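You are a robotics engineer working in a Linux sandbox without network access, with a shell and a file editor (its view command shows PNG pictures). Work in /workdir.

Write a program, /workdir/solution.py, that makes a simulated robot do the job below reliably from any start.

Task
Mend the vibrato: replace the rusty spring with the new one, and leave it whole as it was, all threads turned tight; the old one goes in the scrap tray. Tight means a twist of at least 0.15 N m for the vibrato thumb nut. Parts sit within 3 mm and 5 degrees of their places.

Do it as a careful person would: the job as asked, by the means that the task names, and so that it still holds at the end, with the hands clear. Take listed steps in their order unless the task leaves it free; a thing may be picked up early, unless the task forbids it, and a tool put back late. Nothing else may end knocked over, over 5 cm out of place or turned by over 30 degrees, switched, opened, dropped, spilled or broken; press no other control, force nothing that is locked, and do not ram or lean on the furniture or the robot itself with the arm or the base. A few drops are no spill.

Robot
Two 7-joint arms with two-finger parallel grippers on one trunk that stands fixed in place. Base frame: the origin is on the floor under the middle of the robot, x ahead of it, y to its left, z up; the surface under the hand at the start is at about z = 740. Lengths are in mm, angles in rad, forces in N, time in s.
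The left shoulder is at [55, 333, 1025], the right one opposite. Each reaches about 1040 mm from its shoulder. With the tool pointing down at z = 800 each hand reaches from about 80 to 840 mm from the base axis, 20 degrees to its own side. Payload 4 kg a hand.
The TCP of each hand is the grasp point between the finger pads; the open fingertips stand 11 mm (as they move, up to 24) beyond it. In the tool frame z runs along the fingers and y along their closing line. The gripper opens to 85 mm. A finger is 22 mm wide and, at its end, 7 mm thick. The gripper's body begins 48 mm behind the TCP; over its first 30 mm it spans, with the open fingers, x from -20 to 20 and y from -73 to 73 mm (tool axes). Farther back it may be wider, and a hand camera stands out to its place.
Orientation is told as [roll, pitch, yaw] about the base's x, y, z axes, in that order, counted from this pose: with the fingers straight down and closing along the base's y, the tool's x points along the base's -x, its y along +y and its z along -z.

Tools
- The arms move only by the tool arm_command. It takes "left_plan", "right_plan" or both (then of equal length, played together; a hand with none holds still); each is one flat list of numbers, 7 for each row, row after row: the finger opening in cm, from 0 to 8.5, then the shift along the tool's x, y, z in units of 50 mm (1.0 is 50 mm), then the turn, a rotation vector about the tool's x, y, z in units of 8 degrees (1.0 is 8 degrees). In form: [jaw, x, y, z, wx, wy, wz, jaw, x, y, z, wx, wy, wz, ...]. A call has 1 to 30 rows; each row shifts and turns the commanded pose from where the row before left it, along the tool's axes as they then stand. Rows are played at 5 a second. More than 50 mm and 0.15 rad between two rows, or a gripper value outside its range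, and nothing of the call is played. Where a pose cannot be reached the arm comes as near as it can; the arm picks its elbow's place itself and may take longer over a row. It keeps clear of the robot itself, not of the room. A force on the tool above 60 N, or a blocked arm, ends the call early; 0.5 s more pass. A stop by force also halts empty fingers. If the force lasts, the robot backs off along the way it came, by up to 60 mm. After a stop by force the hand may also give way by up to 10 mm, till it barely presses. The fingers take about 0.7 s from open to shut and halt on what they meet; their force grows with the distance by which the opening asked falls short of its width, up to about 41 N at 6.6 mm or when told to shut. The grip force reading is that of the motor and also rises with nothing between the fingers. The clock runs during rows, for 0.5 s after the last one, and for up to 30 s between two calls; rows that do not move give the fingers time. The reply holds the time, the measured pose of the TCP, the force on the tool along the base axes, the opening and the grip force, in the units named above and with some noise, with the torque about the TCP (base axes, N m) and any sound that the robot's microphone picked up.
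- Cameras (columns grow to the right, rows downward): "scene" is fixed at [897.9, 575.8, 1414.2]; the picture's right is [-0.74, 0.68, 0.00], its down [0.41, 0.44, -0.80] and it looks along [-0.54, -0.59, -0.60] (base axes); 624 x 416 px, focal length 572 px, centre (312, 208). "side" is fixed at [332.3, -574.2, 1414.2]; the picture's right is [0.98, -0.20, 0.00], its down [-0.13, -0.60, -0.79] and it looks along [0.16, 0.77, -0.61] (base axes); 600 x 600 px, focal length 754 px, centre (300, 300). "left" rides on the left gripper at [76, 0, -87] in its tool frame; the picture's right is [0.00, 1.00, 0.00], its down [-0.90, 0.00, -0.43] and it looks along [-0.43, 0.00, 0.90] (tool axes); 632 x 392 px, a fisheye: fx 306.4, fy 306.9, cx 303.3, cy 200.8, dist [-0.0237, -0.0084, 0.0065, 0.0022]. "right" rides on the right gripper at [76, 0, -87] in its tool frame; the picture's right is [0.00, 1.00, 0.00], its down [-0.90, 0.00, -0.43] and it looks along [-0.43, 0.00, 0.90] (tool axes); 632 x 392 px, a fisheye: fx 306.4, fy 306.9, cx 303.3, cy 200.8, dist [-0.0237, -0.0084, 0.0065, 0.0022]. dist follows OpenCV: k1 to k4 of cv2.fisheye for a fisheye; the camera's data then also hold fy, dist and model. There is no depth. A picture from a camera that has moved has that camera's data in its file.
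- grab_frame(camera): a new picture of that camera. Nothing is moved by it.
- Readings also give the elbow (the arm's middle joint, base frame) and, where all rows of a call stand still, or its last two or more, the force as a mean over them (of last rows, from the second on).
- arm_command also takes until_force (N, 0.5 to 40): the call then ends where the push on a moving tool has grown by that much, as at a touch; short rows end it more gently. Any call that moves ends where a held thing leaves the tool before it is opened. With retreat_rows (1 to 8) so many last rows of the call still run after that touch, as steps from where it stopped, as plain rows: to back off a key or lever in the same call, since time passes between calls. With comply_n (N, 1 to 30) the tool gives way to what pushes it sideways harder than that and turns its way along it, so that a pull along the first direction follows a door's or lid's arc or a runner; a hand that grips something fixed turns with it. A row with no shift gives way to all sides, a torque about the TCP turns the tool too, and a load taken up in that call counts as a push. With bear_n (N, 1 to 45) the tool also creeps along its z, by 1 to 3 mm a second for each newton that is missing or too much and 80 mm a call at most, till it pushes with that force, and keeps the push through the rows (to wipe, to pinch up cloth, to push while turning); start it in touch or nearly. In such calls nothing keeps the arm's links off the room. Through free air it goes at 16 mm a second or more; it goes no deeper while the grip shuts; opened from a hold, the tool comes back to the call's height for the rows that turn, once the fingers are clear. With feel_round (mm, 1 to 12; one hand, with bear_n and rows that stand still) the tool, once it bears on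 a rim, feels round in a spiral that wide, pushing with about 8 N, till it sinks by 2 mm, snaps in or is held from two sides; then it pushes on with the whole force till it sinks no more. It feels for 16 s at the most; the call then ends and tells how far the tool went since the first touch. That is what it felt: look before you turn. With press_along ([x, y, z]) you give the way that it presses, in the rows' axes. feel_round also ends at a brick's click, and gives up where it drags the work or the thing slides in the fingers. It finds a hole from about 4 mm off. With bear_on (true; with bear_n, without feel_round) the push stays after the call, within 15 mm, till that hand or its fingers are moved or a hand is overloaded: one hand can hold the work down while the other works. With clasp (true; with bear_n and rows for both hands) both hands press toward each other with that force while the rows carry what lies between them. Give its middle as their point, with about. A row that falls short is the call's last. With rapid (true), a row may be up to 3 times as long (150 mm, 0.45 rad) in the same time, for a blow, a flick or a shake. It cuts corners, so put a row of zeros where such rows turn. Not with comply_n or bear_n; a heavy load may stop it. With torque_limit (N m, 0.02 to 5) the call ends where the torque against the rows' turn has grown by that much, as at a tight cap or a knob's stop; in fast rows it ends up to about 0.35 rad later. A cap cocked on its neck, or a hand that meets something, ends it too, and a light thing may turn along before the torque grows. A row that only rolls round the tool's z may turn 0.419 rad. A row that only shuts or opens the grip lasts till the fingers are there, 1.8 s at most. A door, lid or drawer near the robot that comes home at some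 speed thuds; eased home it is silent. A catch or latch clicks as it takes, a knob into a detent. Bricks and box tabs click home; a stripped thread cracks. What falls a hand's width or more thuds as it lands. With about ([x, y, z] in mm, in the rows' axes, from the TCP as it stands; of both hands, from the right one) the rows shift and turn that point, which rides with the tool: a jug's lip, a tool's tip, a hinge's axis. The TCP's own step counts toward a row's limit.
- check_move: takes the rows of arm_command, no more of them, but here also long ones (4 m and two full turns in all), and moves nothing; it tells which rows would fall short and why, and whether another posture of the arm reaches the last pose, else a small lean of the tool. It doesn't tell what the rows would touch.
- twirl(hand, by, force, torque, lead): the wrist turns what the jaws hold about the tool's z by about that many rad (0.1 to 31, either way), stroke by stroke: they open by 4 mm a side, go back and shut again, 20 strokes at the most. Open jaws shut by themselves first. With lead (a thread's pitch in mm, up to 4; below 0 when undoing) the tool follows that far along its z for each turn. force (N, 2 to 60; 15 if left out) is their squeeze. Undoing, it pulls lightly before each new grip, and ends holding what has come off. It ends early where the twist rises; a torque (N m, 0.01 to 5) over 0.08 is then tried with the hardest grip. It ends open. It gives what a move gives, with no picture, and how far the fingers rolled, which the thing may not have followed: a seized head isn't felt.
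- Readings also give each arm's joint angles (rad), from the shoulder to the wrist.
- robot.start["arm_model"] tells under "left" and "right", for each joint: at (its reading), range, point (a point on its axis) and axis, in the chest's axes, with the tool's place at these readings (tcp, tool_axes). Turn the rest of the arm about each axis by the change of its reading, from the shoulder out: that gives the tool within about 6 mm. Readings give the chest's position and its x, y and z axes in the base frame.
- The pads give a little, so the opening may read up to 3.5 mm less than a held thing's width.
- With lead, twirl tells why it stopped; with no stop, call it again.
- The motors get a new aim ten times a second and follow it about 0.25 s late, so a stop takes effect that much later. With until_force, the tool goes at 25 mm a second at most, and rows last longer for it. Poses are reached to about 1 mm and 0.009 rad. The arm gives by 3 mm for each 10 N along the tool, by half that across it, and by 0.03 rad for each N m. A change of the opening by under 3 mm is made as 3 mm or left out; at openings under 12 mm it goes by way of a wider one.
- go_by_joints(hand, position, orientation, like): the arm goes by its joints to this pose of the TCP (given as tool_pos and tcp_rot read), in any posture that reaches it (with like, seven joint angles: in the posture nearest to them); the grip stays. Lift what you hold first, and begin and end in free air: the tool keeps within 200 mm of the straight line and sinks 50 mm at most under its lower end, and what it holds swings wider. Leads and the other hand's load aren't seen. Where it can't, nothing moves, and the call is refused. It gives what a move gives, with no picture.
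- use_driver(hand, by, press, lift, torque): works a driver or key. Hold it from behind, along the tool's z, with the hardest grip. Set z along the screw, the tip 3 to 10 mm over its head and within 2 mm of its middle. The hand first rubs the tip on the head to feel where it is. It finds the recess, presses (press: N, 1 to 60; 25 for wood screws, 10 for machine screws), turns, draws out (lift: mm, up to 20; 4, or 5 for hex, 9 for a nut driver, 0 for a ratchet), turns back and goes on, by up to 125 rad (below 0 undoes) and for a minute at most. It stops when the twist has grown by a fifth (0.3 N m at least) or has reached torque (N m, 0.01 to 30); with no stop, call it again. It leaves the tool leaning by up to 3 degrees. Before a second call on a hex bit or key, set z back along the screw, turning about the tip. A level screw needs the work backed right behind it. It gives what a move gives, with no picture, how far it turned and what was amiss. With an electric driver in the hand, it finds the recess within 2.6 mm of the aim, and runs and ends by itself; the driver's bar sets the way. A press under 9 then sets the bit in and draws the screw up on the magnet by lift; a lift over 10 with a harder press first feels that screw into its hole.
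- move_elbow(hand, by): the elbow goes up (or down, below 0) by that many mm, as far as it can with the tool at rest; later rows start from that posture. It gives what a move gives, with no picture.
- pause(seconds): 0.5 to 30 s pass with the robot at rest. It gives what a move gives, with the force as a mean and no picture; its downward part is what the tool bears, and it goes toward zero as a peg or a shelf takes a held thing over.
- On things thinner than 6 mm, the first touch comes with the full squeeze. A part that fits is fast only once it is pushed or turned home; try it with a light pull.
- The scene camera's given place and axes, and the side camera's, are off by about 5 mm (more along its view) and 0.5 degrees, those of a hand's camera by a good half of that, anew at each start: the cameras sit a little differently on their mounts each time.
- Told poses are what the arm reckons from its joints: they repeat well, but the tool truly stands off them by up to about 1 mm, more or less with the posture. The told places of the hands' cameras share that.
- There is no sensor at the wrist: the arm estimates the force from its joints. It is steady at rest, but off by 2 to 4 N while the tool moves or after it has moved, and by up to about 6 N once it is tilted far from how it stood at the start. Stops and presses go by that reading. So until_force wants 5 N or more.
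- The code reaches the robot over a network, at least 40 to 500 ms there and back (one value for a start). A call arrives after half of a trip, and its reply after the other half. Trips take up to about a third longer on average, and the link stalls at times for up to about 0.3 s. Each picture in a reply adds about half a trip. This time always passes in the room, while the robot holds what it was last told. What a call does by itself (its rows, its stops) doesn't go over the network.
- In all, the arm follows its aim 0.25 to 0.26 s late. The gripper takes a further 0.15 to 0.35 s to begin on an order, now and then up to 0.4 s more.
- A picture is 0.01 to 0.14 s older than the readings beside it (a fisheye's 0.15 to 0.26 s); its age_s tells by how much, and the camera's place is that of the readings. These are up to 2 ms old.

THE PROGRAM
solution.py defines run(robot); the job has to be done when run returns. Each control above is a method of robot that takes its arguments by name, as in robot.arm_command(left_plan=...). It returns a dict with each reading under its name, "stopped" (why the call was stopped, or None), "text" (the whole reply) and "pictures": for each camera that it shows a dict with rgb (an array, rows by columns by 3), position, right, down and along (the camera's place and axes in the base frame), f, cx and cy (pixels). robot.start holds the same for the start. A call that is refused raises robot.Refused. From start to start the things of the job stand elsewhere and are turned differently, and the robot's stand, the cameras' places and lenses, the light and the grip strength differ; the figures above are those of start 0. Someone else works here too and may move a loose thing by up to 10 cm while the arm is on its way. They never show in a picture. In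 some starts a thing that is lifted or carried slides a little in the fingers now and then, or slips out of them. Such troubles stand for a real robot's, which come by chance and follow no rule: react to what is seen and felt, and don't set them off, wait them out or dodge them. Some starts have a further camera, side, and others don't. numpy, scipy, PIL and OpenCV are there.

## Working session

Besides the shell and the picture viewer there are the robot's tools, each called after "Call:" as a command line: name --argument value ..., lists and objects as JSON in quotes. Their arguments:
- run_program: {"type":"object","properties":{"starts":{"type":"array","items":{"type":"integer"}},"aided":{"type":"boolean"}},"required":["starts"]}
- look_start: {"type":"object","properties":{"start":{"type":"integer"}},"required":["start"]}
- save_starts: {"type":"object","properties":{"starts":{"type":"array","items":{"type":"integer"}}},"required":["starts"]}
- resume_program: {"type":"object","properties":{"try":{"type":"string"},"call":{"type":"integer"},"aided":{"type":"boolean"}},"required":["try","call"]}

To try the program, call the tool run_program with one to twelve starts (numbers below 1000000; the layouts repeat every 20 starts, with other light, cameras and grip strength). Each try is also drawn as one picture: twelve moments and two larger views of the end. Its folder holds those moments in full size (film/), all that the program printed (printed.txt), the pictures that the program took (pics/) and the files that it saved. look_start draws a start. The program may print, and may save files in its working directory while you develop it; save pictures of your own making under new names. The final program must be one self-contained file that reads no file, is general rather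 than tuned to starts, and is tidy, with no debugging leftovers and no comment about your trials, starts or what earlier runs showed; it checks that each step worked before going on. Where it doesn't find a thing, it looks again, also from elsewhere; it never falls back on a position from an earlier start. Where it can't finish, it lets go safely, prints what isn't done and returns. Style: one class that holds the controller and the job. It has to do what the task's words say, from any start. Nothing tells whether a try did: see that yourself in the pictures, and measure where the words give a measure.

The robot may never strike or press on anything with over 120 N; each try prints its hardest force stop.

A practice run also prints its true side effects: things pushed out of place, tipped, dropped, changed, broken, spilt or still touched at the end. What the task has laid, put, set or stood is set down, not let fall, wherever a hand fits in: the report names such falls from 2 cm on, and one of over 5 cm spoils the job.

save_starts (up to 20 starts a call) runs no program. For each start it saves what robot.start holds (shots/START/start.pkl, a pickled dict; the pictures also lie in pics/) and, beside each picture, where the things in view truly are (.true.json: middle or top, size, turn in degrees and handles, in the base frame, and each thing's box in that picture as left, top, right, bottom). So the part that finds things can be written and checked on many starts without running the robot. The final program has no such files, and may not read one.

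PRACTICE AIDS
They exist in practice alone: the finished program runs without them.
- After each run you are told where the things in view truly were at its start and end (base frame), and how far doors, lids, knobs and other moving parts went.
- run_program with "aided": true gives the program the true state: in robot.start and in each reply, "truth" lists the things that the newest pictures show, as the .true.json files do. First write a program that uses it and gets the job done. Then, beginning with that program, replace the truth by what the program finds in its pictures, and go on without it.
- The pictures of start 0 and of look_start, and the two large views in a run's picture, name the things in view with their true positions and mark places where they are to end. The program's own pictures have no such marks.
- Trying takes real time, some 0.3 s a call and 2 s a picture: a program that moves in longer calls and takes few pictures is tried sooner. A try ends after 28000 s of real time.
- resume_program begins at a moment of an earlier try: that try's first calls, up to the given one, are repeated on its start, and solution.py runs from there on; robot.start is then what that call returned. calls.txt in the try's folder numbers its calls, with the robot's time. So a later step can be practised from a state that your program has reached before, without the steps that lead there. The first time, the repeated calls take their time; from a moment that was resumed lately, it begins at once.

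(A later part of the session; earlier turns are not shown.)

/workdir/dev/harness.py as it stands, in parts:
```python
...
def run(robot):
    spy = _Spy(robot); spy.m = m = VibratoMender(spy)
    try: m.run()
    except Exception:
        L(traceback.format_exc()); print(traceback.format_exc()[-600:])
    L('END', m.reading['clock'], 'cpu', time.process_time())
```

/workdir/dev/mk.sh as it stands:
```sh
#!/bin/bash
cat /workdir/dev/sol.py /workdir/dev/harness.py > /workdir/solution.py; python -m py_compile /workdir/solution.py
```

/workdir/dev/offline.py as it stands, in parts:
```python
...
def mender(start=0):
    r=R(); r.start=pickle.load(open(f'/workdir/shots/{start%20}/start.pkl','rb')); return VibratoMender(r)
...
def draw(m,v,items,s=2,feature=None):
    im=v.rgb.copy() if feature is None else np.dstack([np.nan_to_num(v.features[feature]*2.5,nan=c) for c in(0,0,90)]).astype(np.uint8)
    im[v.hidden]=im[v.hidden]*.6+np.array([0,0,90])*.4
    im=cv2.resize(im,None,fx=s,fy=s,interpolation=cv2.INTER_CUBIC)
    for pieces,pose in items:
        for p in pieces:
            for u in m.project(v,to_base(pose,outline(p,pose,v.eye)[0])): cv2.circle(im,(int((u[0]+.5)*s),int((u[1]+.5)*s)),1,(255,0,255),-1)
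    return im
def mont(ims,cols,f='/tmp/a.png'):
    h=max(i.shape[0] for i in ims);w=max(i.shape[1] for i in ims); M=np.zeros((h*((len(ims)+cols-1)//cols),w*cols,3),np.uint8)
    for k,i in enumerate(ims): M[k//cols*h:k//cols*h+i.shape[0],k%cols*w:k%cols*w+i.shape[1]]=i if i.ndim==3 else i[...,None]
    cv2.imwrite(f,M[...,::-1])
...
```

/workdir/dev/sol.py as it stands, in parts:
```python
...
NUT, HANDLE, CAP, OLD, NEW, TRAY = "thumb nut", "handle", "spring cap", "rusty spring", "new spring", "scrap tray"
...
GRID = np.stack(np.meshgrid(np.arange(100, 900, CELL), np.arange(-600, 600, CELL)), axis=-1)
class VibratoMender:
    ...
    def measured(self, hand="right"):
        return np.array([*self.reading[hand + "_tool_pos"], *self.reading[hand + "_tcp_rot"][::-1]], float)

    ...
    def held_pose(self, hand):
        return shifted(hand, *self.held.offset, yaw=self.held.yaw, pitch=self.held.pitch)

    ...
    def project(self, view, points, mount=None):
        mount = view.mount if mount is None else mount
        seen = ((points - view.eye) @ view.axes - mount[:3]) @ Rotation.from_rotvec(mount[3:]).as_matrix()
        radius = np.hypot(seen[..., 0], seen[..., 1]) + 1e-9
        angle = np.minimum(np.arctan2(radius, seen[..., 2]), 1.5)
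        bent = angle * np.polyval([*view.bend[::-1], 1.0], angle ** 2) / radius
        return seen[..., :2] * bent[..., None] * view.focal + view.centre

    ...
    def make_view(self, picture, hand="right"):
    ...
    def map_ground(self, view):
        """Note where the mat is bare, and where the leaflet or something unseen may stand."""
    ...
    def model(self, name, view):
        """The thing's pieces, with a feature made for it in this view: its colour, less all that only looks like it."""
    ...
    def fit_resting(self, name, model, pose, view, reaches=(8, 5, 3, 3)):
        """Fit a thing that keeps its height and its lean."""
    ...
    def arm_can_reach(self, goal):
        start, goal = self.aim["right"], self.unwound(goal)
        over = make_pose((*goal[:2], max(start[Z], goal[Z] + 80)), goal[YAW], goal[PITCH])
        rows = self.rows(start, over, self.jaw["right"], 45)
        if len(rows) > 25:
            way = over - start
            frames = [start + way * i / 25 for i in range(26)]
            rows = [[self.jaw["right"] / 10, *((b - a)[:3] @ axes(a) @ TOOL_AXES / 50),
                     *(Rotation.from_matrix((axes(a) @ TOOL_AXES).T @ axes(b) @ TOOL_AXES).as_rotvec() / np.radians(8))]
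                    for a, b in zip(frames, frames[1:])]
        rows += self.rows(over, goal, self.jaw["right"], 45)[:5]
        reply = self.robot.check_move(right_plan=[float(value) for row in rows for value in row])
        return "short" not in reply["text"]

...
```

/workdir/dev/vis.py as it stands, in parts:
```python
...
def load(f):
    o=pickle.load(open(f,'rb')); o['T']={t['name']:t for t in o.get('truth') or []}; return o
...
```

Call:
run_program --starts '[0,2,3,19]' --aided true

```text
start 0: the program ran to its end; ended at 10 s after 4 calls; force stops 0; side effects: none; picture: runs/010_start0/film.png
truly, at the start (base frame, mm): spring middle [482.0, -58.0, 766.0], turned 78.0 degrees; spring cap middle [420.0, 155.0, 818.0], turned -90.0 degrees; vibrato handle middle [420.0, 203.0, 824.0], turned -90.0 degrees; vibrato thumb nut middle [420.0, 155.0, 833.0], turned -90.0 degrees; rusty spring middle [420.0, 155.0, 802.0], turned -90.0 degrees; scrap tray top [351.0, -50.0, 757.0], turned -90.0 degrees; vibrato leaflet middle [735.0, 41.0, 873.0], turned -84.0 degrees; red scrap dish middle [351.0, -50.0, 766.0], turned -90.0 degrees; spring vibrato middle [446.0, 160.0, 793.0], turned -90.0 degrees; vibrato work board middle [426.0, 185.0, 750.0], turned -90.0 degrees
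truly, at the end (base frame, mm): spring middle [482.0, -58.0, 766.0], turned 78.0 degrees; spring cap middle [420.0, 155.0, 818.0], turned -90.0 degrees; vibrato handle middle [420.0, 203.0, 824.0], turned -90.0 degrees; vibrato thumb nut middle [420.0, 155.0, 833.0], turned -90.0 degrees; rusty spring middle [420.0, 155.0, 802.0], turned -90.0 degrees; scrap tray top [351.0, -50.0, 757.0], turned -90.0 degrees; spring vibrato middle [446.0, 160.0, 793.0], turned -90.0 degrees; vibrato work board middle [426.0, 185.0, 750.0], turned -90.0 degrees; red scrap dish middle [351.0, -50.0, 766.0], turned -90.0 degrees; vibrato leaflet middle [735.0, 41.0, 873.0], turned -84.0 degrees
~^^
  File "solution.py", line 566, in take_stock
    views = self.survey()
  File "solution.py", line 540, in survey
    views.append(self.look())
                 ~~~~~~~~~^^
  File "solution.py", line 432, in look
    self.reading.update(self.robot.grab_frame(camera="right"))
                        ~~~~~~~~~~~~~~~~~~~~~^^^^^^^^^^^^^^^^
  File "solution.py", line 1218, in call
    L(s.n, 't%.0f' % o['clock'], 'LOOK', '<'.join(chain), ' '.join('%s%s y%d t%d' % (_TN[t['name']], [int(x) for x in t['centre']], t['yaw'], t['tilt']) for t in tr))
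                     ~^^^^^^^^^
KeyError: 'clock'

start 2: the program ran to its end; ended at 18 s after 4 calls; force stops 0; side effects: none; picture: runs/010_start2/film.png
truly, at the start (base frame, mm): spring middle [576.0, -90.0, 766.0], turned -92.0 degrees; spring cap middle [520.0, 155.0, 818.0], turned -90.0 degrees; vibrato handle middle [520.0, 203.0, 824.0], turned -90.0 degrees; vibrato thumb nut middle [520.0, 155.0, 833.0], turned -90.0 degrees; rusty spring middle [520.0, 155.0, 802.0], turned -90.0 degrees; scrap tray top [451.0, -50.0, 757.0], turned -90.0 degrees; red scrap dish middle [451.0, -50.0, 766.0], turned -90.0 degrees; vibrato work board middle [526.0, 185.0, 750.0], turned -90.0 degrees; spring vibrato middle [546.0, 160.0, 793.0], turned -90.0 degrees; flannel middle [815.0, 484.0, 760.0], its own corners [[810.0, 586.0, 741.0], [749.0, 476.0, 742.0], [820.0, 360.0, 754.0], [885.0, 580.0, 741.0]], 30% lying open
truly, at the end (base frame, mm): spring middle [576.0, -90.0, 766.0], turned -92.0 degrees; spring cap middle [520.0, 155.0, 818.0], turned -90.0 degrees; vibrato handle middle [520.0, 203.0, 824.0], turned -90.0 degrees; vibrato thumb nut middle [520.0, 155.0, 833.0], turned -90.0 degrees; rusty spring middle [520.0, 155.0, 802.0], turned -90.0 degrees; scrap tray top [451.0, -50.0, 757.0], turned -90.0 degrees; spring vibrato middle [546.0, 160.0, 793.0], turned -90.0 degrees; vibrato work board middle [526.0, 185.0, 750.0], turned -90.0 degrees; red scrap dish middle [451.0, -50.0, 766.0], turned -90.0 degrees; vibrato leaflet middle [859.0, 89.0, 873.0], turned -89.0 degrees
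~^^
  File "solution.py", line 566, in take_stock
    views = self.survey()
  File "solution.py", line 540, in survey
    views.append(self.look())
                 ~~~~~~~~~^^
  File "solution.py", line 432, in look
    self.reading.update(self.robot.grab_frame(camera="right"))
                        ~~~~~~~~~~~~~~~~~~~~~^^^^^^^^^^^^^^^^
  File "solution.py", line 1218, in call
    L(s.n, 't%.0f' % o['clock'], 'LOOK', '<'.join(chain), ' '.join('%s%s y%d t%d' % (_TN[t['name']], [int(x) for x in t['centre']], t['yaw'], t['tilt']) for t in tr))
                     ~^^^^^^^^^
KeyError: 'clock'

start 3: the program ran to its end; ended at 18 s after 4 calls; force stops 0; side effects: none; picture: runs/010_start3/film.png
truly, at the start (base frame, mm): spring middle [559.0, -93.0, 752.0], turned -86.0 degrees; spring cap middle [370.0, 105.0, 818.0], turned -90.0 degrees; vibrato handle middle [370.0, 153.0, 824.0], turned -90.0 degrees; vibrato thumb nut middle [370.0, 105.0, 833.0], turned -90.0 degrees; rusty spring middle [370.0, 105.0, 802.0], turned -90.0 degrees; scrap tray top [367.0, -112.0, 757.0], turned -51.0 degrees; red scrap dish middle [367.0, -112.0, 766.0], turned -51.0 degrees; vibrato leaflet middle [718.0, 81.0, 873.0], turned -97.0 degrees; flannel middle [665.0, 433.0, 760.0], its own corners [[660.0, 536.0, 741.0], [599.0, 426.0, 742.0], [670.0, 309.0, 754.0], [735.0, 530.0, 741.0]], 30% lying open; spring vibrato middle [396.0, 110.0, 793.0], turned -90.0 degrees; vibrato work board middle [376.0, 135.0, 750.0], turned -90.0 degrees
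truly, at the end (base frame, mm): spring middle [559.0, -93.0, 752.0], turned -86.0 degrees; spring cap middle [370.0, 105.0, 818.0], turned -90.0 degrees; vibrato handle middle [370.0, 153.0, 824.0], turned -90.0 degrees; vibrato thumb nut middle [370.0, 105.0, 833.0], turned -90.0 degrees; rusty spring middle [370.0, 105.0, 802.0], turned -90.0 degrees; scrap tray top [367.0, -112.0, 757.0], turned -51.0 degrees; spring vibrato middle [396.0, 110.0, 793.0], turned -90.0 degrees; vibrato work board middle [376.0, 135.0, 750.0], turned -90.0 degrees; red scrap dish middle [367.0, -112.0, 766.0], turned -51.0 degrees; vibrato leaflet middle [718.0, 81.0, 873.0], turned -97.0 degrees; flannel middle [665.0, 433.0, 760.0], its own corners [[660.0, 536.0, 741.0], [599.0, 426.0, 742.0], [670.0, 309.0, 754.0], [735.0, 530.0, 741.0]], 30% lying open
~^^
  File "solution.py", line 566, in take_stock
    views = self.survey()
  File "solution.py", line 540, in survey
    views.append(self.look())
                 ~~~~~~~~~^^
  File "solution.py", line 432, in look
    self.reading.update(self.robot.grab_frame(camera="right"))
                        ~~~~~~~~~~~~~~~~~~~~~^^^^^^^^^^^^^^^^
  File "solution.py", line 1218, in call
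    L(s.n, 't%.0f' % o['clock'], 'LOOK', '<'.join(chain), ' '.join('%s%s y%d t%d' % (_TN[t['name']], [int(x) for x in t['centre']], t['yaw'], t['tilt']) for t in tr))
                     ~^^^^^^^^^
KeyError: 'clock'

start 19: the program ran to its end; ended at 11 s after 4 calls; force stops 0; side effects: none; picture: runs/010_start19/film.png
truly, at the start (base frame, mm): spring middle [663.0, 18.0, 766.0], turned -123.0 degrees; spring cap middle [520.0, 105.0, 818.0], turned -90.0 degrees; vibrato handle middle [520.0, 153.0, 824.0], turned -90.0 degrees; vibrato thumb nut middle [520.0, 105.0, 833.0], turned -90.0 degrees; rusty spring middle [520.0, 105.0, 802.0], turned -90.0 degrees; scrap tray top [509.0, -92.0, 757.0], turned -63.0 degrees; spring vibrato middle [546.0, 110.0, 793.0], turned -90.0 degrees; vibrato work board middle [526.0, 135.0, 750.0], turned -90.0 degrees; red scrap dish middle [509.0, -92.0, 766.0], turned -63.0 degrees
truly, at the end (base frame, mm): spring middle [663.0, 18.0, 766.0], turned -123.0 degrees; spring cap middle [520.0, 105.0, 818.0], turned -90.0 degrees; vibrato handle middle [520.0, 153.0, 824.0], turned -90.0 degrees; vibrato thumb nut middle [520.0, 105.0, 833.0], turned -90.0 degrees; rusty spring middle [520.0, 105.0, 802.0], turned -90.0 degrees; scrap tray top [509.0, -92.0, 757.0], turned -63.0 degrees; spring vibrato middle [546.0, 110.0, 793.0], turned -90.0 degrees; vibrato work board middle [526.0, 135.0, 750.0], turned -90.0 degrees; red scrap dish middle [509.0, -92.0, 766.0], turned -63.0 degrees; vibrato leaflet middle [844.0, -35.0, 873.0], turned -97.0 degrees; care kit work board middle [566.0, -35.0, 576.0], turned -90.0 degrees
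~^^
  File "solution.py", line 566, in take_stock
    views = self.survey()
  File "solution.py", line 540, in survey
    views.append(self.look())
                 ~~~~~~~~~^^
  File "solution.py", line 432, in look
    self.reading.update(self.robot.grab_frame(camera="right"))
                        ~~~~~~~~~~~~~~~~~~~~~^^^^^^^^^^^^^^^^
  File "solution.py", line 1218, in call
    L(s.n, 't%.0f' % o['clock'], 'LOOK', '<'.join(chain), ' '.join('%s%s y%d t%d' % (_TN[t['name']], [int(x) for x in t['centre']], t['yaw'], t['tilt']) for t in tr))
                     ~^^^^^^^^^
KeyError: 'clock'
```

```bash
cd /workdir/dev; sed -i "s/L(s.n, 't%.0f' % o\['clock'\], 'LOOK'/L(s.n, 'LOOK'/; s/print(traceback.format_exc()\[-600:\])/print('crash')/" harness.py; ./mk.sh; for s in 0 2 3 19; do head -4 ../runs/010_start$s/log.txt | cut -c1-200; done
```

```text
1 t2 left_hand_away<find_vibrato<_run_code l arm [399.6 429.9 1099.8 | -0.1 0.0 -0.3] F [0.7, 0.8, 0.0] w 0.0 q7 2.634    
2 t7 left_hand_away<find_vibrato<_run_code l go_ [399.8 430.2 1099.5 | 90.0 0.1 0.3] F [0.3, 0.4, 0.1] w 0.0 q7 1.22    
   joints [-1.29, 0.562, -1.667, 1.55, 0.559, 1.642, 1.22]
   > insist DONE ['wrapped']
1 t2 left_hand_away<find_vibrato<_run_code l arm [399.3 430.1 1100.4 | -0.1 0.0 0.0] F [0.8, 0.5, -0.8] w 0.0 q7 -2.794    
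2 t14 left_hand_away<find_vibrato<_run_code l go_ [400.0 429.9 1100.4 | 90.2 0.0 0.2] F [0.0, -0.5, -0.7] w 0.0 q7 1.213    
   joints [-1.288, 0.564, -1.67, 1.548, 0.56, 1.646, 1.213]
   > insist DONE ['wrapped']
1 t2 left_hand_away<find_vibrato<_run_code l arm [400.9 429.4 1100.0 | -0.1 0.0 -0.1] F [-0.3, -1.0, -0.6] w 0.0 q7 -2.587    
2 t15 left_hand_away<find_vibrato<_run_code l go_ [399.8 429.7 1100.3 | 90.1 -0.1 0.1] F [-0.2, -0.3, -1.1] w 0.0 q7 1.216    
   joints [-1.292, 0.559, -1.67, 1.552, 0.559, 1.642, 1.216]
   > insist DONE ['wrapped']
1 t2 left_hand_away<find_vibrato<_run_code l arm [399.2 429.7 1100.5 | -0.1 -0.2 -0.2] F [1.0, -1.7, -1.4] w 0.0 q7 3.067    
2 t8 left_hand_away<find_vibrato<_run_code l go_ [400.2 430.3 1100.3 | 89.8 -0.2 0.2] F [1.4, -2.3, 0.2] w 0.0 q7 1.225    
   joints [-1.288, 0.559, -1.663, 1.548, 0.559, 1.642, 1.225]
   > insist DONE ['wrapped']
```

Call:
run_program --starts '[0,3]' --aided true

```text
start 0: the program ran to its end; ended at 551 s after 232 calls; force stops 0; side effects: none; picture: runs/011_start0/film.png
truly, at the start (base frame, mm): spring middle [482.0, -58.0, 766.0], turned 78.0 degrees; spring cap middle [420.0, 155.0, 818.0], turned -90.0 degrees; vibrato handle middle [420.0, 203.0, 824.0], turned -90.0 degrees; vibrato thumb nut middle [420.0, 155.0, 833.0], turned -90.0 degrees; rusty spring middle [420.0, 155.0, 802.0], turned -90.0 degrees; scrap tray top [351.0, -50.0, 757.0], turned -90.0 degrees; vibrato leaflet middle [735.0, 41.0, 873.0], turned -84.0 degrees; red scrap dish middle [351.0, -50.0, 766.0], turned -90.0 degrees; spring vibrato middle [446.0, 160.0, 793.0], turned -90.0 degrees; vibrato work board middle [426.0, 185.0, 750.0], turned -90.0 degrees
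truly, at the end (base frame, mm): spring middle [416.0, 155.0, 802.0], turned 77.0 degrees; spring cap middle [416.0, 156.0, 818.0], turned -91.0 degrees; vibrato handle middle [417.0, 203.0, 824.0], turned -91.0 degrees; vibrato thumb nut middle [417.0, 156.0, 833.0], turned 33.0 degrees; rusty spring middle [350.0, -50.0, 770.0], turned -90.0 degrees; scrap tray top [351.0, -50.0, 757.0], turned -90.0 degrees; spring vibrato middle [443.0, 161.0, 793.0], turned -91.0 degrees; vibrato work board middle [426.0, 185.0, 750.0], turned -90.0 degrees; red scrap dish middle [351.0, -50.0, 766.0], turned -90.0 degrees; vibrato leaflet middle [735.0, 41.0, 873.0], turned -84.0 degrees; flannel middle [715.0, 483.0, 760.0], its own corners [[710.0, 586.0, 741.0], [649.0, 476.0, 742.0], [720.0, 359.0, 754.0], [785.0, 580.0, 741.0]], 30% lying open
The vibrato is mended.

start 3: the program ran to its end; ended at 372 s after 218 calls; force stops 0; side effects: none; picture: runs/011_start3/film.png
truly, at the start (base frame, mm): spring middle [559.0, -93.0, 752.0], turned -86.0 degrees; spring cap middle [370.0, 105.0, 818.0], turned -90.0 degrees; vibrato handle middle [370.0, 153.0, 824.0], turned -90.0 degrees; vibrato thumb nut middle [370.0, 105.0, 833.0], turned -90.0 degrees; rusty spring middle [370.0, 105.0, 802.0], turned -90.0 degrees; scrap tray top [367.0, -112.0, 757.0], turned -51.0 degrees; red scrap dish middle [367.0, -112.0, 766.0], turned -51.0 degrees; vibrato leaflet middle [718.0, 81.0, 873.0], turned -97.0 degrees; flannel middle [665.0, 433.0, 760.0], its own corners [[660.0, 536.0, 741.0], [599.0, 426.0, 742.0], [670.0, 309.0, 754.0], [735.0, 530.0, 741.0]], 30% lying open; spring vibrato middle [396.0, 110.0, 793.0], turned -90.0 degrees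; vibrato work board middle [376.0, 135.0, 750.0], turned -90.0 degrees
truly, at the end (base frame, mm): spring middle [559.0, -93.0, 752.0], turned -86.0 degrees; spring cap middle [298.0, 32.0, 756.0], turned 178.0 degrees; vibrato handle middle [260.0, 196.0, 756.0], turned -90.0 degrees; vibrato thumb nut middle [307.0, 104.0, 759.0], turned -68.0 degrees; rusty spring middle [451.0, -112.0, 766.0], turned 179.0 degrees; scrap tray top [367.0, -112.0, 757.0], turned -51.0 degrees; red scrap dish middle [367.0, -112.0, 766.0], turned -51.0 degrees; vibrato work board middle [376.0, 135.0, 750.0], turned -90.0 degrees; spring vibrato middle [396.0, 111.0, 793.0], turned -90.0 degrees; vibrato leaflet middle [718.0, 81.0, 873.0], turned -97.0 degrees; flannel middle [665.0, 433.0, 760.0], its own corners [[660.0, 536.0, 741.0], [599.0, 426.0, 742.0], [670.0, 309.0, 754.0], [735.0, 530.0, 741.0]], 30% lying open
Stopped: the scrap tray is nowhere to be seen. Not done: put the rusty spring in the scrap tray; put on the new spring; put the spring cap back; put the handle back; screw the thumb nut on; tighten the thumb nut.
```

```bash
cd /workdir; cat > dev/lg.sh <<'E'
#!/bin/bash
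# lg.sh run start from to
sed -n "${3:-1},${4:-9999}p" /workdir/runs/$1_start$2/log.txt | sed -e 's/<_run_code//; s/<exec//; s/ r arm / /; s/the force on the tool changed by as much as was asked.*line/touch/; s/stopped in row [0-9]* (right hand): //; s/the force on the tool changed by as much as was asked.*/touch/; s/<get_hold_of//; s/, /,/g' | cut -c1-${W:-170}
E
chmod +x dev/lg.sh; dev/lg.sh 011 0 | grep -v "turn_nut\|nut_is_free\|grasp_nut_anew\|^[0-9]* t[0-9]* travel\|close_on\|let_go" | sed -n 4,175p | sed 's/ F \[.*q7 [-0-9.]*//' | cut -c1-165
```

```text
   > insist DONE ['wrapped']
3 t10 survey<take_stock<prepare [420.1 162.6 903.0 | 0.0 0.0 -0.1]    
4 LOOK look<survey<take_stock new[482,-58,766] y78 t0 cap[420,155,818] y-90 t0 handle[420,203,824] y-90 t0 nut[420,155,833] y-90 t0 old[420,155,802] y-90 t0 vib[446,
5 t13 survey<take_stock<prepare [444.9 167.5 902.6 | -89.9 0.0 -0.2]    
6 LOOK look<survey<take_stock new[482,-58,766] y78 t0 cap[420,155,818] y-90 t0 handle[420,203,824] y-90 t0 nut[420,155,833] y-90 t0 old[420,155,802] y-90 t0 vib[446,
7 t17 survey<take_stock<prepare [440.1 131.9 903.6 | 179.8 -0.1 -0.3]    
8 LOOK look<survey<take_stock new[482,-58,766] y78 t0 cap[420,155,818] y-90 t0 handle[420,203,824] y-90 t0 nut[420,155,833] y-90 t0 old[420,155,802] y-90 t0 vib[446,
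9 t21 survey<take_stock<prepare [420.2 152.6 903.6 | 90.1 -0.1 0.0]    
10 LOOK look<survey<take_stock new[482,-58,766] y78 t0 cap[420,155,818] y-90 t0 handle[420,203,824] y-90 t0 nut[420,155,833] y-90 t0 old[420,155,802] y-90 t0 vib[446
   > fit [419.2 154.8 753.5 | 89.9 0.0 0.0] 0.88 mount [2.7 2.3 0.5 | 0.4 -0.1 0.0]
11 t24 measure_nut_top<take_stock<prepare [419.2 155.4 888.9 | 90.2 0.0 0.1]    
12 t25 measure_nut_top<take_stock<prepare [419.5 155.7 876.0 | 90.2 0.0 0.1]    
13 t29 lower<measure_nut_top<take_stock [419.0 155.1 863.1 | 90.2 0.1 0.1] STOP touch
14 t31 lower<measure_nut_top<take_stock [419.0 155.0 863.1 | 90.2 0.1 0.1] STOP touch
   > lower goal [419.2 154.8 849.5 | -270.0 0.0 0.0] touch 863.1
15 t32 measure_nut_top<take_stock<prepare [419.1 155.5 903.1 | 90.2 0.0 0.0]    
16 t34 take_stock<prepare [419.2 155.3 942.9 | 89.7 0.0 0.2]    
17 t35 take_stock<prepare [418.9 65.0 943.0 | 89.7 -0.1 0.2]    
18 LOOK look<take_stock<prepare new[482,-58,766] y78 t0 cap[420,155,818] y-90 t0 handle[420,203,824] y-90 t0 nut[420,155,833] y-90 t0 old[420,155,802] y-90 t0 vib[44
   > fit [419.2 154.8 753.1 | 90.0 0.0 0.0] 0.90 mount [2.6 2.1 0.9 | 0.3 -0.1 -0.1]
   > detect scrap tray 
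   > detect scrap tray [349.6 -50.0 766.1 | 269.9 0.0 0.0] 0.98
   > detect new spring 
   > detect new spring [481.6 -58.5 766.1 | 0.0 0.0 0.0] 1.00
21 LOOK look<check_vibrato<hover_over_stud new[482,-58,766] y78 t0 cap[420,155,818] y-90 t0 handle[420,203,824] y-90 t0 nut[420,155,833] y-90 t0 old[420,155,802] y-9
   > fit [419.5 155.1 753.1 | 90.0 0.0 0.0] 0.97 mount [2.6 2.1 0.9 | 0.3 -0.1 -0.1]
22 t41 set_rest<prepare l arm [419.7 374.5 923.6 | 89.6 65.3 -0.5]    
23 t42 set_rest<prepare l arm [419.3 346.3 803.9 | 89.5 65.3 -0.5]    
24 t43 set_rest<prepare l arm [419.4 306.2 803.8 | 89.6 65.0 -0.2]    
25 t45 set_rest<prepare l arm [419.3 306.0 814.2 | 89.5 65.1 -0.3]    
   > insist DONE ['wrapped']
27 LOOK look<check_vibrato<hover_over_stud new[482,-58,766] y78 t0 cap[420,155,818] y-90 t0 handle[420,203,824] y-90 t0 nut[420,155,833] y-90 t0 old[420,155,802] y-9
   > fit [419.7 155.2 753.1 | 90.0 0.0 0.0] 0.97 mount [2.6 2.1 0.9 | 0.3 -0.1 -0.1]
28 t48 lower<unscrew [419.8 155.1 852.8 | 79.5 0.1 0.2]    
   > lower goal [419.7 155.2 852.8 | -280.6 0.0 0.0] touch None
   > free_spot [356.5 152.0 779.8 | 360.0 0.0 0.0]
84 t187 lower<set_down<park [355.9 151.8 780.1 | -0.2 0.1 -0.2] STOP touch
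   > lower goal [356.5 152.0 761.8 | 0.0 0.0 0.0] touch 780.1
86 t189 set_down<park [356.0 151.2 815.9 | -0.3 0.0 -0.1]    
   > insist DONE ['wrapped','thumb nut','park']
90 LOOK look<check_vibrato<hover_over_stud new[482,-58,766] y78 t0 cap[419,156,818] y-90 t1 handle[419,203,824] y-90 t1 nut[355,153,759] y-158 t0 old[419,156,802] y-
   > fit [418.5 156.1 753.1 | 89.7 0.0 0.0] 0.93 mount [2.6 2.1 0.9 | 0.3 -0.1 -0.1]
91 t201 lower<take_off [419.0 191.3 845.6 | 89.7 -0.1 -0.1]    
   > lower goal [418.7 191.1 846.1 | -270.3 0.0 0.0] touch None
93 t204 lift_off_stud<take_off [419.0 191.4 866.2 | 89.7 -0.1 -0.2]    
   > free_spot [308.0 248.3 777.8 | 89.7 0.0 0.0]
97 t214 lower<set_down<park [308.2 248.8 778.6 | 89.7 -0.3 -0.1] STOP touch
   > lower goal [308.0 248.3 759.8 | -270.3 0.0 0.0] touch 778.6
99 t217 set_down<park [307.9 249.0 814.3 | 89.7 -0.1 0.1]    
   > insist DONE ['wrapped','handle','park']
102 LOOK look<check_vibrato<hover_over_stud new[482,-58,766] y78 t0 cap[419,156,818] y-90 t0 handle[308,261,756] y-90 t0 nut[355,153,759] y-158 t0 old[419,156,802] y
   > fit [418.0 156.2 753.1 | 89.6 0.0 0.0] 0.97 mount [2.6 2.1 0.9 | 0.3 -0.1 -0.1]
103 t222 lower<take_off [418.1 156.7 839.1 | 89.7 -0.1 0.2]    
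   > lower goal [418.0 156.2 839.4 | -270.4 0.0 0.0] touch None
105 t226 lift_off_stud<take_off [417.8 156.9 865.3 | 89.7 -0.1 0.1]    
   > free_spot [340.0 96.3 777.0 | 89.6 0.0 0.0]
108 t232 lower<set_down<park [339.6 96.4 777.2 | 89.7 -0.1 0.1] STOP touch
   > lower goal [340.0 96.3 759.0 | -270.4 0.0 0.0] touch 777.2
110 t234 set_down<park [340.1 96.8 812.4 | 89.7 -0.1 0.1]    
   > insist DONE ['wrapped','spring cap','park']
113 LOOK look<check_vibrato<hover_over_stud new[482,-58,766] y78 t0 cap[340,96,756] y-91 t0 handle[308,261,756] y-90 t0 nut[355,153,759] y-158 t0 old[419,156,802] y-
   > fit [418.0 155.9 753.1 | 89.5 0.0 0.0] 0.96 mount [2.6 2.1 0.9 | 0.3 -0.1 -0.1]
114 t241 lower<take_off [417.4 156.2 821.9 | 89.7 0.0 0.2]    
   > lower goal [418.0 155.9 821.7 | -270.5 0.0 0.0] touch None
116 t246 lift_off_stud<take_off [417.4 156.5 874.1 | 89.7 -0.1 0.1]    
119 LOOK look<look_at<find new[482,-58,766] y78 t0 cap[340,96,756] y-91 t0 handle[308,261,756] y-90 t0 nut[355,153,759] y-158 t0 old[350,-21,859] y-90 t0 tray[351,-5
   > detect scrap tray [350.1 -49.8 766.1 | 90.0 0.0 0.0] 0.97
122 LOOK look<scrap new[482,-58,766] y78 t0 cap[340,96,756] y-91 t0 handle[308,261,756] y-90 t0 nut[355,153,759] y-158 t0 old[350,-50,802] y-90 t0 tray[351,-50,766] 
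   > fit_resting scrap tray [350.1 -49.8 766.1 | 90.0 0.0 0.0] -> [350.3 -48.4 766.1 | 89.9 0.0 0.0] 1.00
124 t256 lower<set_down<scrap [350.0 -49.3 789.7 | 90.1 -0.1 0.1] STOP touch
   > lower goal [350.1 -49.4 772.0 | -270.0 0.0 0.0] touch 789.7
126 t259 set_down<scrap [350.5 -49.4 825.4 | 90.2 -0.2 0.0]    
129 LOOK look<look_at<find new[482,-58,766] y78 t0 cap[340,96,756] y-91 t0 handle[308,261,756] y-90 t0 nut[355,153,759] y-158 t0 old[350,-50,770] y-90 t0 tray[351,-5
   > detect scrap tray [350.2 -50.2 766.1 | 89.9 0.0 0.0] 0.97
130 LOOK look<check_scrapped<scrap new[482,-58,766] y78 t0 cap[340,96,756] y-91 t0 handle[308,261,756] y-90 t0 nut[355,153,759] y-158 t0 old[350,-50,770] y-90 t0 tra
   > detect rusty spring [349.5 -49.4 770.1 | 0.0 0.0 0.0] 0.81
   > insist DONE ['wrapped','rusty spring','scrap']
132 LOOK look<look_at<find new[482,-58,766] y78 t0 cap[340,96,756] y-91 t0 handle[308,261,756] y-90 t0 nut[355,153,759] y-158 t0 old[350,-50,770] y-90 t0 vib[445,161
   > detect new spring [481.1 -57.4 766.1 | 0.0 0.0 0.0] 1.00
   > plan_grasp [481.1 -57.4 785.7 | 89.5 0.0 0.0] cost -6.0 jaw 38 yaw 0.00 pitch 0.00
135 LOOK look<pick_up<fetch new[482,-58,766] y78 t0 cap[340,96,756] y-91 t0 handle[308,261,756] y-90 t0 nut[355,153,759] y-158 t0 old[350,-50,770] y-90 t0 tray[351,-
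   > fit_resting new spring [481.1 -57.4 766.1 | 0.0 0.0 0.0] -> [481.1 -57.1 766.1 | 0.0 0.0 0.0] 1.00
136 t268 pick_up<fetch [481.1 -57.2 807.9 | 89.7 -0.1 0.2]    
137 t271 lower<pick_up<fetch [481.2 -57.0 785.0 | 89.7 -0.1 0.2]    
   > lower goal [481.1 -57.1 785.7 | -270.5 0.0 0.0] touch None
139 t274 pick_up<fetch [481.2 -56.9 797.6 | 89.6 -0.2 0.1]    
140 LOOK look<check_grasp<put_on new[481,-58,778] y78 t0 cap[340,96,756] y-91 t0 handle[308,261,756] y-90 t0 nut[355,153,759] y-158 t0 old[350,-50,770] y-90 t0 tray[
   > fit_resting new spring [481.2 -57.0 778.4 | 89.6 -0.2 0.1] -> [480.3 -56.7 778.4 | 89.6 -0.2 0.0] 0.35
143 LOOK look<check_vibrato<hover_over_stud new[417,155,861] y78 t0 cap[340,96,756] y-91 t0 handle[308,261,756] y-90 t0 nut[355,153,759] y-158 t0 old[350,-50,770] y-
   > fit [418.1 155.7 753.1 | 89.6 0.0 0.0] 0.97 mount [2.6 2.1 0.9 | 0.3 -0.1 -0.1]
144 t280 put_on<_run_module_as_main [418.5 155.5 869.0 | 89.6 -0.1 0.1]    
145 t287 lower<put_on [418.9 156.0 825.4 | 89.6 -0.1 0.1]    
146 t289 lower<put_on [418.8 156.0 824.9 | 89.6 -0.2 0.1] STOP touch
147 t291 lower<put_on [418.4 156.0 821.2 | 89.6 -0.2 0.1] STOP touch
   > lower goal [418.1 155.9 817.3 | -270.4 0.0 0.0] touch 821.2
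149 t294 put_on<_run_module_as_main [417.7 155.1 876.4 | 89.7 -0.2 0.1]    
   > insist DONE ['wrapped','new spring','put_on']
152 LOOK look<look_at<find new[418,155,802] y77 t0 cap[340,96,756] y-91 t0 handle[308,261,756] y-90 t0 nut[355,153,759] y-158 t0 old[350,-50,770] y-90 t0 vib[445,161
   > detect spring cap [338.6 95.1 756.1 | 0.0 0.0 0.0] 1.00
   > plan_grasp [338.6 95.1 777.4 | 89.6 0.0 0.0] cost -6.0 jaw 42 yaw 0.00 pitch 0.00
155 LOOK look<pick_up<fetch new[418,155,802] y77 t0 cap[340,96,756] y-91 t0 handle[308,261,756] y-90 t0 nut[355,153,759] y-158 t0 old[350,-50,770] y-90 t0 vib[445,16
   > fit_resting spring cap [338.6 95.1 756.1 | 0.0 0.0 0.0] -> [339.1 95.8 756.1 | 0.0 0.0 0.0] 0.97
156 t300 pick_up<fetch [339.5 95.9 790.8 | 89.7 -0.1 0.1]    
157 t302 lower<pick_up<fetch [339.1 95.7 777.4 | 89.6 -0.2 0.1]    
   > lower goal [339.1 95.8 777.4 | -270.4 0.0 0.0] touch None
159 t305 pick_up<fetch [339.8 96.2 789.7 | 89.7 -0.2 0.1]    
160 LOOK look<check_grasp<put_on new[418,155,802] y77 t0 cap[339,96,769] y-91 t1 handle[308,261,756] y-90 t0 nut[355,153,759] y-158 t0 old[350,-50,770] y-90 t0 vib[4
   > fit_resting spring cap [339.8 96.5 768.7 | 89.7 -0.2 0.1] -> [338.6 96.3 768.7 | 89.7 -0.2 0.0] 0.80
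163 LOOK look<check_vibrato<hover_over_stud new[418,155,802] y77 t0 cap[418,156,851] y-91 t1 handle[308,261,756] y-90 t0 nut[355,153,759] y-158 t0 old[350,-50,770] y
   > fit [418.1 155.8 753.1 | 89.6 0.0 0.0] 0.95 mount [2.6 2.1 0.9 | 0.3 -0.1 -0.1]
164 t310 put_on<_run_module_as_main [418.1 155.6 860.6 | 89.6 -0.1 0.1]    
165 t315 lower<put_on [418.2 155.8 838.4 | 89.7 -0.2 0.1]    
   > lower goal [418.1 155.6 835.1 | -270.4 0.0 0.0] touch None
167 t317 put_on<_run_module_as_main [418.1 155.8 869.0 | 89.6 -0.2 0.1]    
   > insist DONE ['wrapped','spring cap','put_on']
170 LOOK look<look_at<find new[418,155,802] y77 t0 cap[418,156,818] y-90 t0 handle[308,261,756] y-90 t0 nut[355,153,759] y-158 t0 old[350,-50,770] y-90 t0 vib[445,16
   > detect handle [307.7 212.7 756.1 | 89.8 0.0 0.0] 1.00
   > plan_grasp [307.9 247.7 778.1 | 89.8 0.0 0.0] cost -6.0 jaw 29 yaw 0.00 pitch 0.00
173 LOOK look<pick_up<fetch new[418,155,802] y77 t0 cap[418,156,818] y-90 t0 handle[308,261,756] y-90 t0 nut[355,153,759] y-158 t0 old[350,-50,770] y-90 t0 vib[445,1
   > fit_resting handle [307.7 212.7 756.1 | 89.8 0.0 0.0] -> [307.4 213.1 756.1 | 89.7 0.0 0.0] 1.00
174 t324 pick_up<fetch [308.3 248.7 791.4 | 89.7 -0.2 0.1]    
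175 t326 lower<pick_up<fetch [307.6 249.0 778.3 | 89.7 -0.2 0.1]    
   > lower goal [307.6 248.1 778.1 | -270.3 0.0 0.0] touch None
177 t329 pick_up<fetch [307.3 248.6 789.7 | 89.7 -0.2 0.1]    
178 LOOK look<check_grasp<put_on new[418,155,802] y77 t0 cap[418,156,818] y-90 t0 handle[307,260,768] y-90 t0 nut[355,153,759] y-158 t0 old[350,-50,770] y-90 t0 vib[
   > fit_resting handle [307.1 212.9 767.5 | 89.7 -0.2 0.1] -> [306.6 212.5 767.5 | 89.3 -0.2 0.0] 0.50
182 LOOK look<check_vibrato<hover_over_stud new[418,155,802] y77 t0 cap[418,156,818] y-90 t0 handle[418,203,851] y-90 t0 nut[355,153,759] y-158 t0 old[350,-50,770] y
   > fit [417.7 155.4 753.1 | 89.6 0.0 0.0] 0.94 mount [2.6 2.1 0.9 | 0.3 -0.1 -0.1]
183 t338 put_on<_run_module_as_main [418.4 191.1 862.2 | 89.7 -0.2 0.1]    
184 t342 lower<put_on [418.8 191.6 845.9 | 89.7 -0.1 0.0]    
   > lower goal [418.0 191.1 842.2 | -270.4 0.0 0.0] touch None
186 t345 put_on<_run_module_as_main [418.3 191.3 871.0 | 89.7 -0.2 0.1]    
   > insist DONE ['wrapped','handle','put_on']
189 LOOK look<look_at<find new[418,155,802] y77 t0 cap[418,156,818] y-90 t1 handle[418,203,824] y-90 t1 nut[355,153,759] y-158 t0 old[350,-50,770] y-90 t0 vib[445,16
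   > detect thumb nut [354.8 151.9 759.1 | 0.0 0.0 0.0] 0.62 [416.6 179.0 795.1 | 0.0 0.0 0.0] 0.55
   > plan_grasp [354.8 151.9 778.8 | 164.6 0.0 0.0] cost -5.2 jaw 36 yaw 0.00 pitch 0.00
192 LOOK look<pick_up<fetch new[418,155,802] y77 t0 cap[418,156,818] y-91 t1 handle[418,203,824] y-90 t1 nut[355,153,759] y-158 t0 old[350,-50,770] y-90 t0 vib[445,1
   > fit_resting thumb nut [354.8 151.9 759.1 | 0.0 0.0 0.0] -> [355.0 152.6 759.1 | 0.0 0.0 0.0] 0.58
193 t353 pick_up<fetch [354.8 152.6 795.5 | 164.7 -0.1 -0.1]    
194 t355 lower<pick_up<fetch [355.0 153.1 779.2 | 164.7 -0.1 -0.1]    
   > lower goal [355.0 152.6 778.8 | -195.4 0.0 0.0] touch None
196 t358 pick_up<fetch [354.8 152.5 791.2 | 164.7 -0.1 -0.1]    
197 LOOK look<check_grasp<start_nut new[418,155,802] y77 t0 cap[418,156,818] y-91 t1 handle[418,203,824] y-90 t1 nut[355,153,771] y-159 t0 old[350,-50,770] y-90 t0 v
   > fit_resting thumb nut [354.7 152.6 771.3 | 164.7 -0.1 -0.1] -> [354.7 152.6 771.3 | 164.7 -0.1 0.0] 0.00
200 LOOK look<check_vibrato<hover_over_stud new[418,155,802] y77 t0 cap[418,156,818] y-91 t1 handle[418,203,824] y-90 t1 nut[416,156,854] y58 t0 old[350,-50,770] y-9
   > fit [417.7 154.8 753.1 | 89.8 0.0 0.0] 0.99 mount [2.6 2.1 0.9 | 0.3 -0.1 -0.1]
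201 t368 start_nut<screw_on [417.6 155.3 864.9 | 39.0 0.1 0.1]    
202 t371 lower<start_nut<screw_on [417.9 154.9 858.9 | 38.9 0.1 0.1] STOP touch
   > lower goal [417.7 154.8 854.0 | 39.2 0.0 0.0] touch 858.9
215 t406 screw_on<_run_module_as_main [417.3 155.2 884.9 | 129.3 -0.3 -0.2]    
   > insist DONE ['wrapped','thumb nut','screw_on']
218 LOOK look<check_vibrato<hover_over_stud new[417,155,802] y77 t0 cap[417,156,818] y-91 t1 handle[418,203,824] y-91 t1 nut[417,156,837] y-28 t0 old[350,-50,770] y-
   > fit [416.7 156.0 753.1 | 89.6 0.0 0.0] 0.89 mount [2.6 2.1 0.9 | 0.3 -0.1 -0.1]
219 t413 lower<tighten [416.7 156.0 858.7 | 37.2 0.1 0.3]    
   > lower goal [416.7 156.0 858.1 | 37.3 0.0 0.0] touch None
220 t479 tighten<_run_module_as_main r twi [417.1 154.8 856.0 | 87.4 0.0 -0.2]    17.977
221 t526 tighten<_run_module_as_main r twi [416.6 155.6 854.5 | 149.3 0.0 -0.1] STOP the twist at the wrist rose to the torque asked fo
222 t538 tighten<_run_module_as_main r twi [416.3 155.8 854.6 | 146.1 0.0 -0.1] STOP the twist at the wrist rose to the torque asked for
223 t539 tighten<_run_module_as_main [416.2 155.2 884.2 | 146.1 0.0 -0.1]    
224 t540 measure_nut_top<tighten [416.9 156.1 887.9 | 146.1 0.0 -0.1]    
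225 t542 measure_nut_top<tighten [416.6 156.0 865.9 | 146.1 0.0 -0.1]    
226 t544 lower<measure_nut_top<tighten [416.7 156.1 862.9 | 146.1 0.0 -0.1] STOP touch
227 t546 lower<measure_nut_top<tighten [416.6 156.1 862.9 | 146.1 0.0 -0.1] STOP touch
   > lower goal [416.7 156.0 849.1 | 146.1 0.0 0.0] touch 862.9
228 t547 measure_nut_top<tighten [416.9 155.8 903.1 | 146.1 0.0 -0.2]    
   > insist DONE ['wrapped']
229 t548 withdraw<_run_module_as_main [416.8 155.8 922.9 | 146.1 0.0 -0.2]    
230 t548 left_hand_away<withdraw l arm [419.3 305.9 806.0 | 89.5 65.2 -0.3]    
231 t549 left_hand_away<withdraw l arm [419.8 350.9 805.9 | 89.4 65.2 -0.5]    
232 t551 left_hand_away<withdraw l arm [419.6 391.5 926.7 | 89.5 65.0 -0.4]    
END 550.7 cpu 6.844758544
```

```bash
cd /workdir; cat > dev/lg.py <<'E'
#!/usr/bin/env python
"""lg.py run start [from_call] [to_call] [parts,comma] [v]  : compact log"""
import sys,re
run,start=sys.argv[1:3]; a=int(sys.argv[3]) if len(sys.argv)>3 else 0; b=int(sys.argv[4]) if len(sys.argv)>4 else 9999
parts=sys.argv[5].split(',') if len(sys.argv)>5 else []; verbose=len(sys.argv)>6
n=0
for l in open(f'/workdir/runs/{run}_start{start}/log.txt'):
    l=l.rstrip(); m=re.match(r'(\d+) ',l)
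    if m: n=int(m[1])
    if not a<=n<=b: continue
    l=re.sub(r'<_run\w*|<get_hold_of|look<|look_at<','',l)
    l=re.sub(r'stopped in row \d+ \((\w+) hand\): ','',l); l=re.sub(r'the force on the tool changed.*','touch',l)
    l=l.replace(' r arm ',' ').replace(' 0.0 0.0]',']').replace(', ',',')
    if ' LOOK ' in l:
        l=' '.join(l.split()[:3])+' '+' '.join(x for p in parts for x in re.findall(p+r'\[\S*\] y\S+ t\d+',l))
    elif m and not verbose:
        if not('STOP' in l or 'SHORT' in l or 'thud' in l or 'check_move' in l): continue
        l=re.sub(r' F \[.*?\]','',l)
    elif not verbose and re.match(r'   > (lower|close_on \w+ \[)',l): continue
    l=re.sub(r' mount.*','',l) if not verbose else l
    print(re.sub(r'(?<=\S) +',' ',l)[:210])
E
chmod +x dev/lg.py; dev/lg.py 011 3 110 999 old,tray | head -70
```

```text
112 LOOK check_vibrato<hover_over_stud old[371,106,802] y-91 t0 tray[367,-112,766] y-51 t0
   > fit [369.4 107.4 753.1 | 89.6] 0.95
   > free_spot [299.1 32.0 776.6 | 359.6]
118 t227 lower<set_down<park [298.9 31.6 777.0 | -0.5 0.1 0.1] w 27.9 q7 1.223 STOP touch
   > insist DONE ['wrapped','spring cap','park']
123 LOOK check_vibrato<hover_over_stud old[371,106,802] y-91 t0 tray[367,-112,766] y-51 t0
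   > fit [369.7 107.4 753.1 | 89.6] 0.97
130 LOOK find old[338,-111,859] y-1 t0 tray[367,-112,766] y-51 t0
   > detect scrap tray
132 LOOK find old[338,-111,923] y-1 t0 tray[367,-112,766] y-51 t0
   > detect scrap tray [367.2 -110.7 766.1 | 129.1] 0.97
134 LOOK find old[337,-110,858] y-1 t0 tray[367,-112,766] y-51 t0
   > detect scrap tray
137 LOOK find old[396,-111,924] y179 t0 tray[367,-112,766] y-51 t0
   > detect scrap tray [365.9 -110.9 766.1 | 129.1] 0.97
139 LOOK find old[395,-111,858] y179 t0 tray[367,-112,766] y-51 t0
   > detect scrap tray
142 LOOK find old[280,-42,933] y-1 t0 tray[367,-112,766] y-51 t0
   > detect scrap tray [367.1 -110.4 766.1 | 129.3] 1.00
145 LOOK find old[368,-82,858] y-91 t0 tray[367,-112,766] y-51 t0
   > detect scrap tray
148 LOOK find old[509,-16,933] y-91 t0 tray[367,-112,766] y-51 t0
   > detect scrap tray [365.7 -111.8 766.1 | 128.7] 0.97
151 LOOK find old[366,-82,858] y-91 t0 tray[367,-112,766] y-51 t0
   > detect scrap tray
154 LOOK find old[511,166,932] y-91 t0 tray[367,-112,766] y-51 t0
   > detect scrap tray
156 LOOK find old[280,198,933] y-91 t0 tray[367,-112,766] y-51 t0
   > detect scrap tray
158 LOOK find old[367,-194,933] y-91 t0 tray[367,-112,766] y-51 t0
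   > detect scrap tray
160 LOOK find old[280,-41,933] y-1 t0 tray[367,-112,766] y-51 t0
   > detect scrap tray [367.0 -110.6 766.1 | 129.1] 1.00
163 LOOK find old[338,-110,858] y-1 t0 tray[367,-112,766] y-51 t0
   > detect scrap tray
166 LOOK find old[480,-44,933] y-1 t0 tray[367,-112,766] y-51 t0
   > detect scrap tray
168 LOOK find old[482,137,932] y-1 t0 tray[367,-112,766] y-51 t0
   > detect scrap tray [365.7 -112.4 766.1 | 128.0] 0.87
171 LOOK find old[336,-112,858] y-1 t0 tray[367,-112,766] y-51 t0
   > detect scrap tray
174 LOOK find old[251,169,933] y-1 t0 tray[367,-112,766] y-51 t0
   > detect scrap tray [367.8 -112.5 766.1 | 129.0] 0.97
177 LOOK find old[339,-112,858] y-1 t0 tray[367,-112,766] y-51 t0
   > detect scrap tray
180 LOOK find old[338,-222,933] y-1 t0 tray[367,-112,766] y-51 t0
   > detect scrap tray [365.7 -109.8 766.1 | 129.2] 0.78
183 LOOK find old[337,-110,857] y-1 t0 tray[367,-112,766] y-51 t0
   > detect scrap tray
186 LOOK find old[338,-43,933] y179 t0 tray[367,-112,766] y-51 t0
   > detect scrap tray [367.3 -111.6 766.1 | 129.4] 0.75
189 LOOK find old[396,-112,858] y179 t0 tray[367,-112,766] y-51 t0
   > detect scrap tray
192 LOOK find old[538,-43,933] y179 t0 tray[367,-112,766] y-51 t0
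   > detect scrap tray
194 LOOK find old[539,137,933] y179 t0 tray[367,-112,766] y-51 t0
   > detect scrap tray [364.2 -112.5 766.1 | 129.0] 0.86
197 LOOK find old[393,-112,857] y179 t0 tray[367,-112,766] y-51 t0
   > detect scrap tray
200 LOOK find old[308,168,933] y179 t0 tray[367,-112,766] y-51 t0
   > detect scrap tray [368.2 -114.1 766.1 | 129.6] 0.88
203 LOOK find old[397,-115,857] y179 t0 tray[367,-112,766] y-51 t0
   > detect scrap tray
206 LOOK find old[396,-223,933] y179 t0 tray[367,-112,766] y-51 t0
   > detect scrap tray [366.6 -110.7 766.1 | 129.2] 0.93
209 LOOK find old[395,-111,857] y179 t0 tray[367,-112,766] y-51 t0
   > detect scrap tray
!! RuntimeError bring the scrap tray is nowhere to be seen
   > free_spot [452.0 -112.0 786.2 | 359.6]
212 t366 lower<set_down<park [452.1 -112.4 786.2 | -0.4 0.0 0.1] w 23.9 q7 1.881 STOP touch
```

```bash
cd /workdir/dev; cat >> offline.py <<'E'
TN={NUT:'vibrato thumb nut',CAP:'spring cap',HANDLE:'vibrato handle',NEW:'spring',OLD:'rusty spring',TRAY:'red scrap dish'}
_m={}
def look(run,start,k):
    o=pickle.load(open(f'/workdir/runs/{run}_start{start}/k{k:03d}.pkl','rb')); m=mender(start)
    st=o['state']; a,b=[np.unpackbits(x)[:GRID[...,0].size].reshape(GRID.shape[:2])>0 for x in st.pop('maps')]
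    m.__dict__.update(st); m.bare_mat,m.low_ground=a,b; m.held=st['held'] and SimpleNamespace(**st['held']); m.reading.update(o['read'])
    pic=o['pic']; pic['rgb']=cv2.imdecode(pic['rgb'],1); v=m.make_view(pic); v.rgb=pic['rgb']; v.T={t['name']:t for t in o.get('truth') or []}
    if m.board is not None: m.map_ground(v)
    return m,v
def crop(m,v,pt,items=(),feature=None,s=3,h=150):
    u=(m.project(v,np.array(pt[:3],float))*s).astype(int); im=np.pad(draw(m,v,items,s,feature),((h,h),(h,h),(0,0)))
    u=np.clip(u,0,(632*s-1,392*s-1)); return im[u[1]:u[1]+2*h,u[0]:u[0]+2*h]
def looks(run,start,what):
    import re
    return [int(l.split()[0]) for l in open(f'/workdir/runs/{run}_start{start}/log.txt') if ' LOOK ' in l and re.search(what,l.split()[2])]
E
cat > t11.py <<'E'
from offline import *
ims=[]
for k,name in ((140,NEW),(160,CAP),(178,HANDLE),(197,NUT),(189,NUT),(192,NUT)):
    m,v=look('011',0,k); pose=m.held_pose(m.measured()) if m.held else m.loose[name]
    p,sh=m.fit_resting(name,m.model(name,v),pose,v)
    ims+=[crop(m,v,pose,[([m.model(name,v)[0][0]],p)],f,h=190) for f in (None,name)]
mont(ims,4)
E
python t11.py
```

```text
(no output)
```

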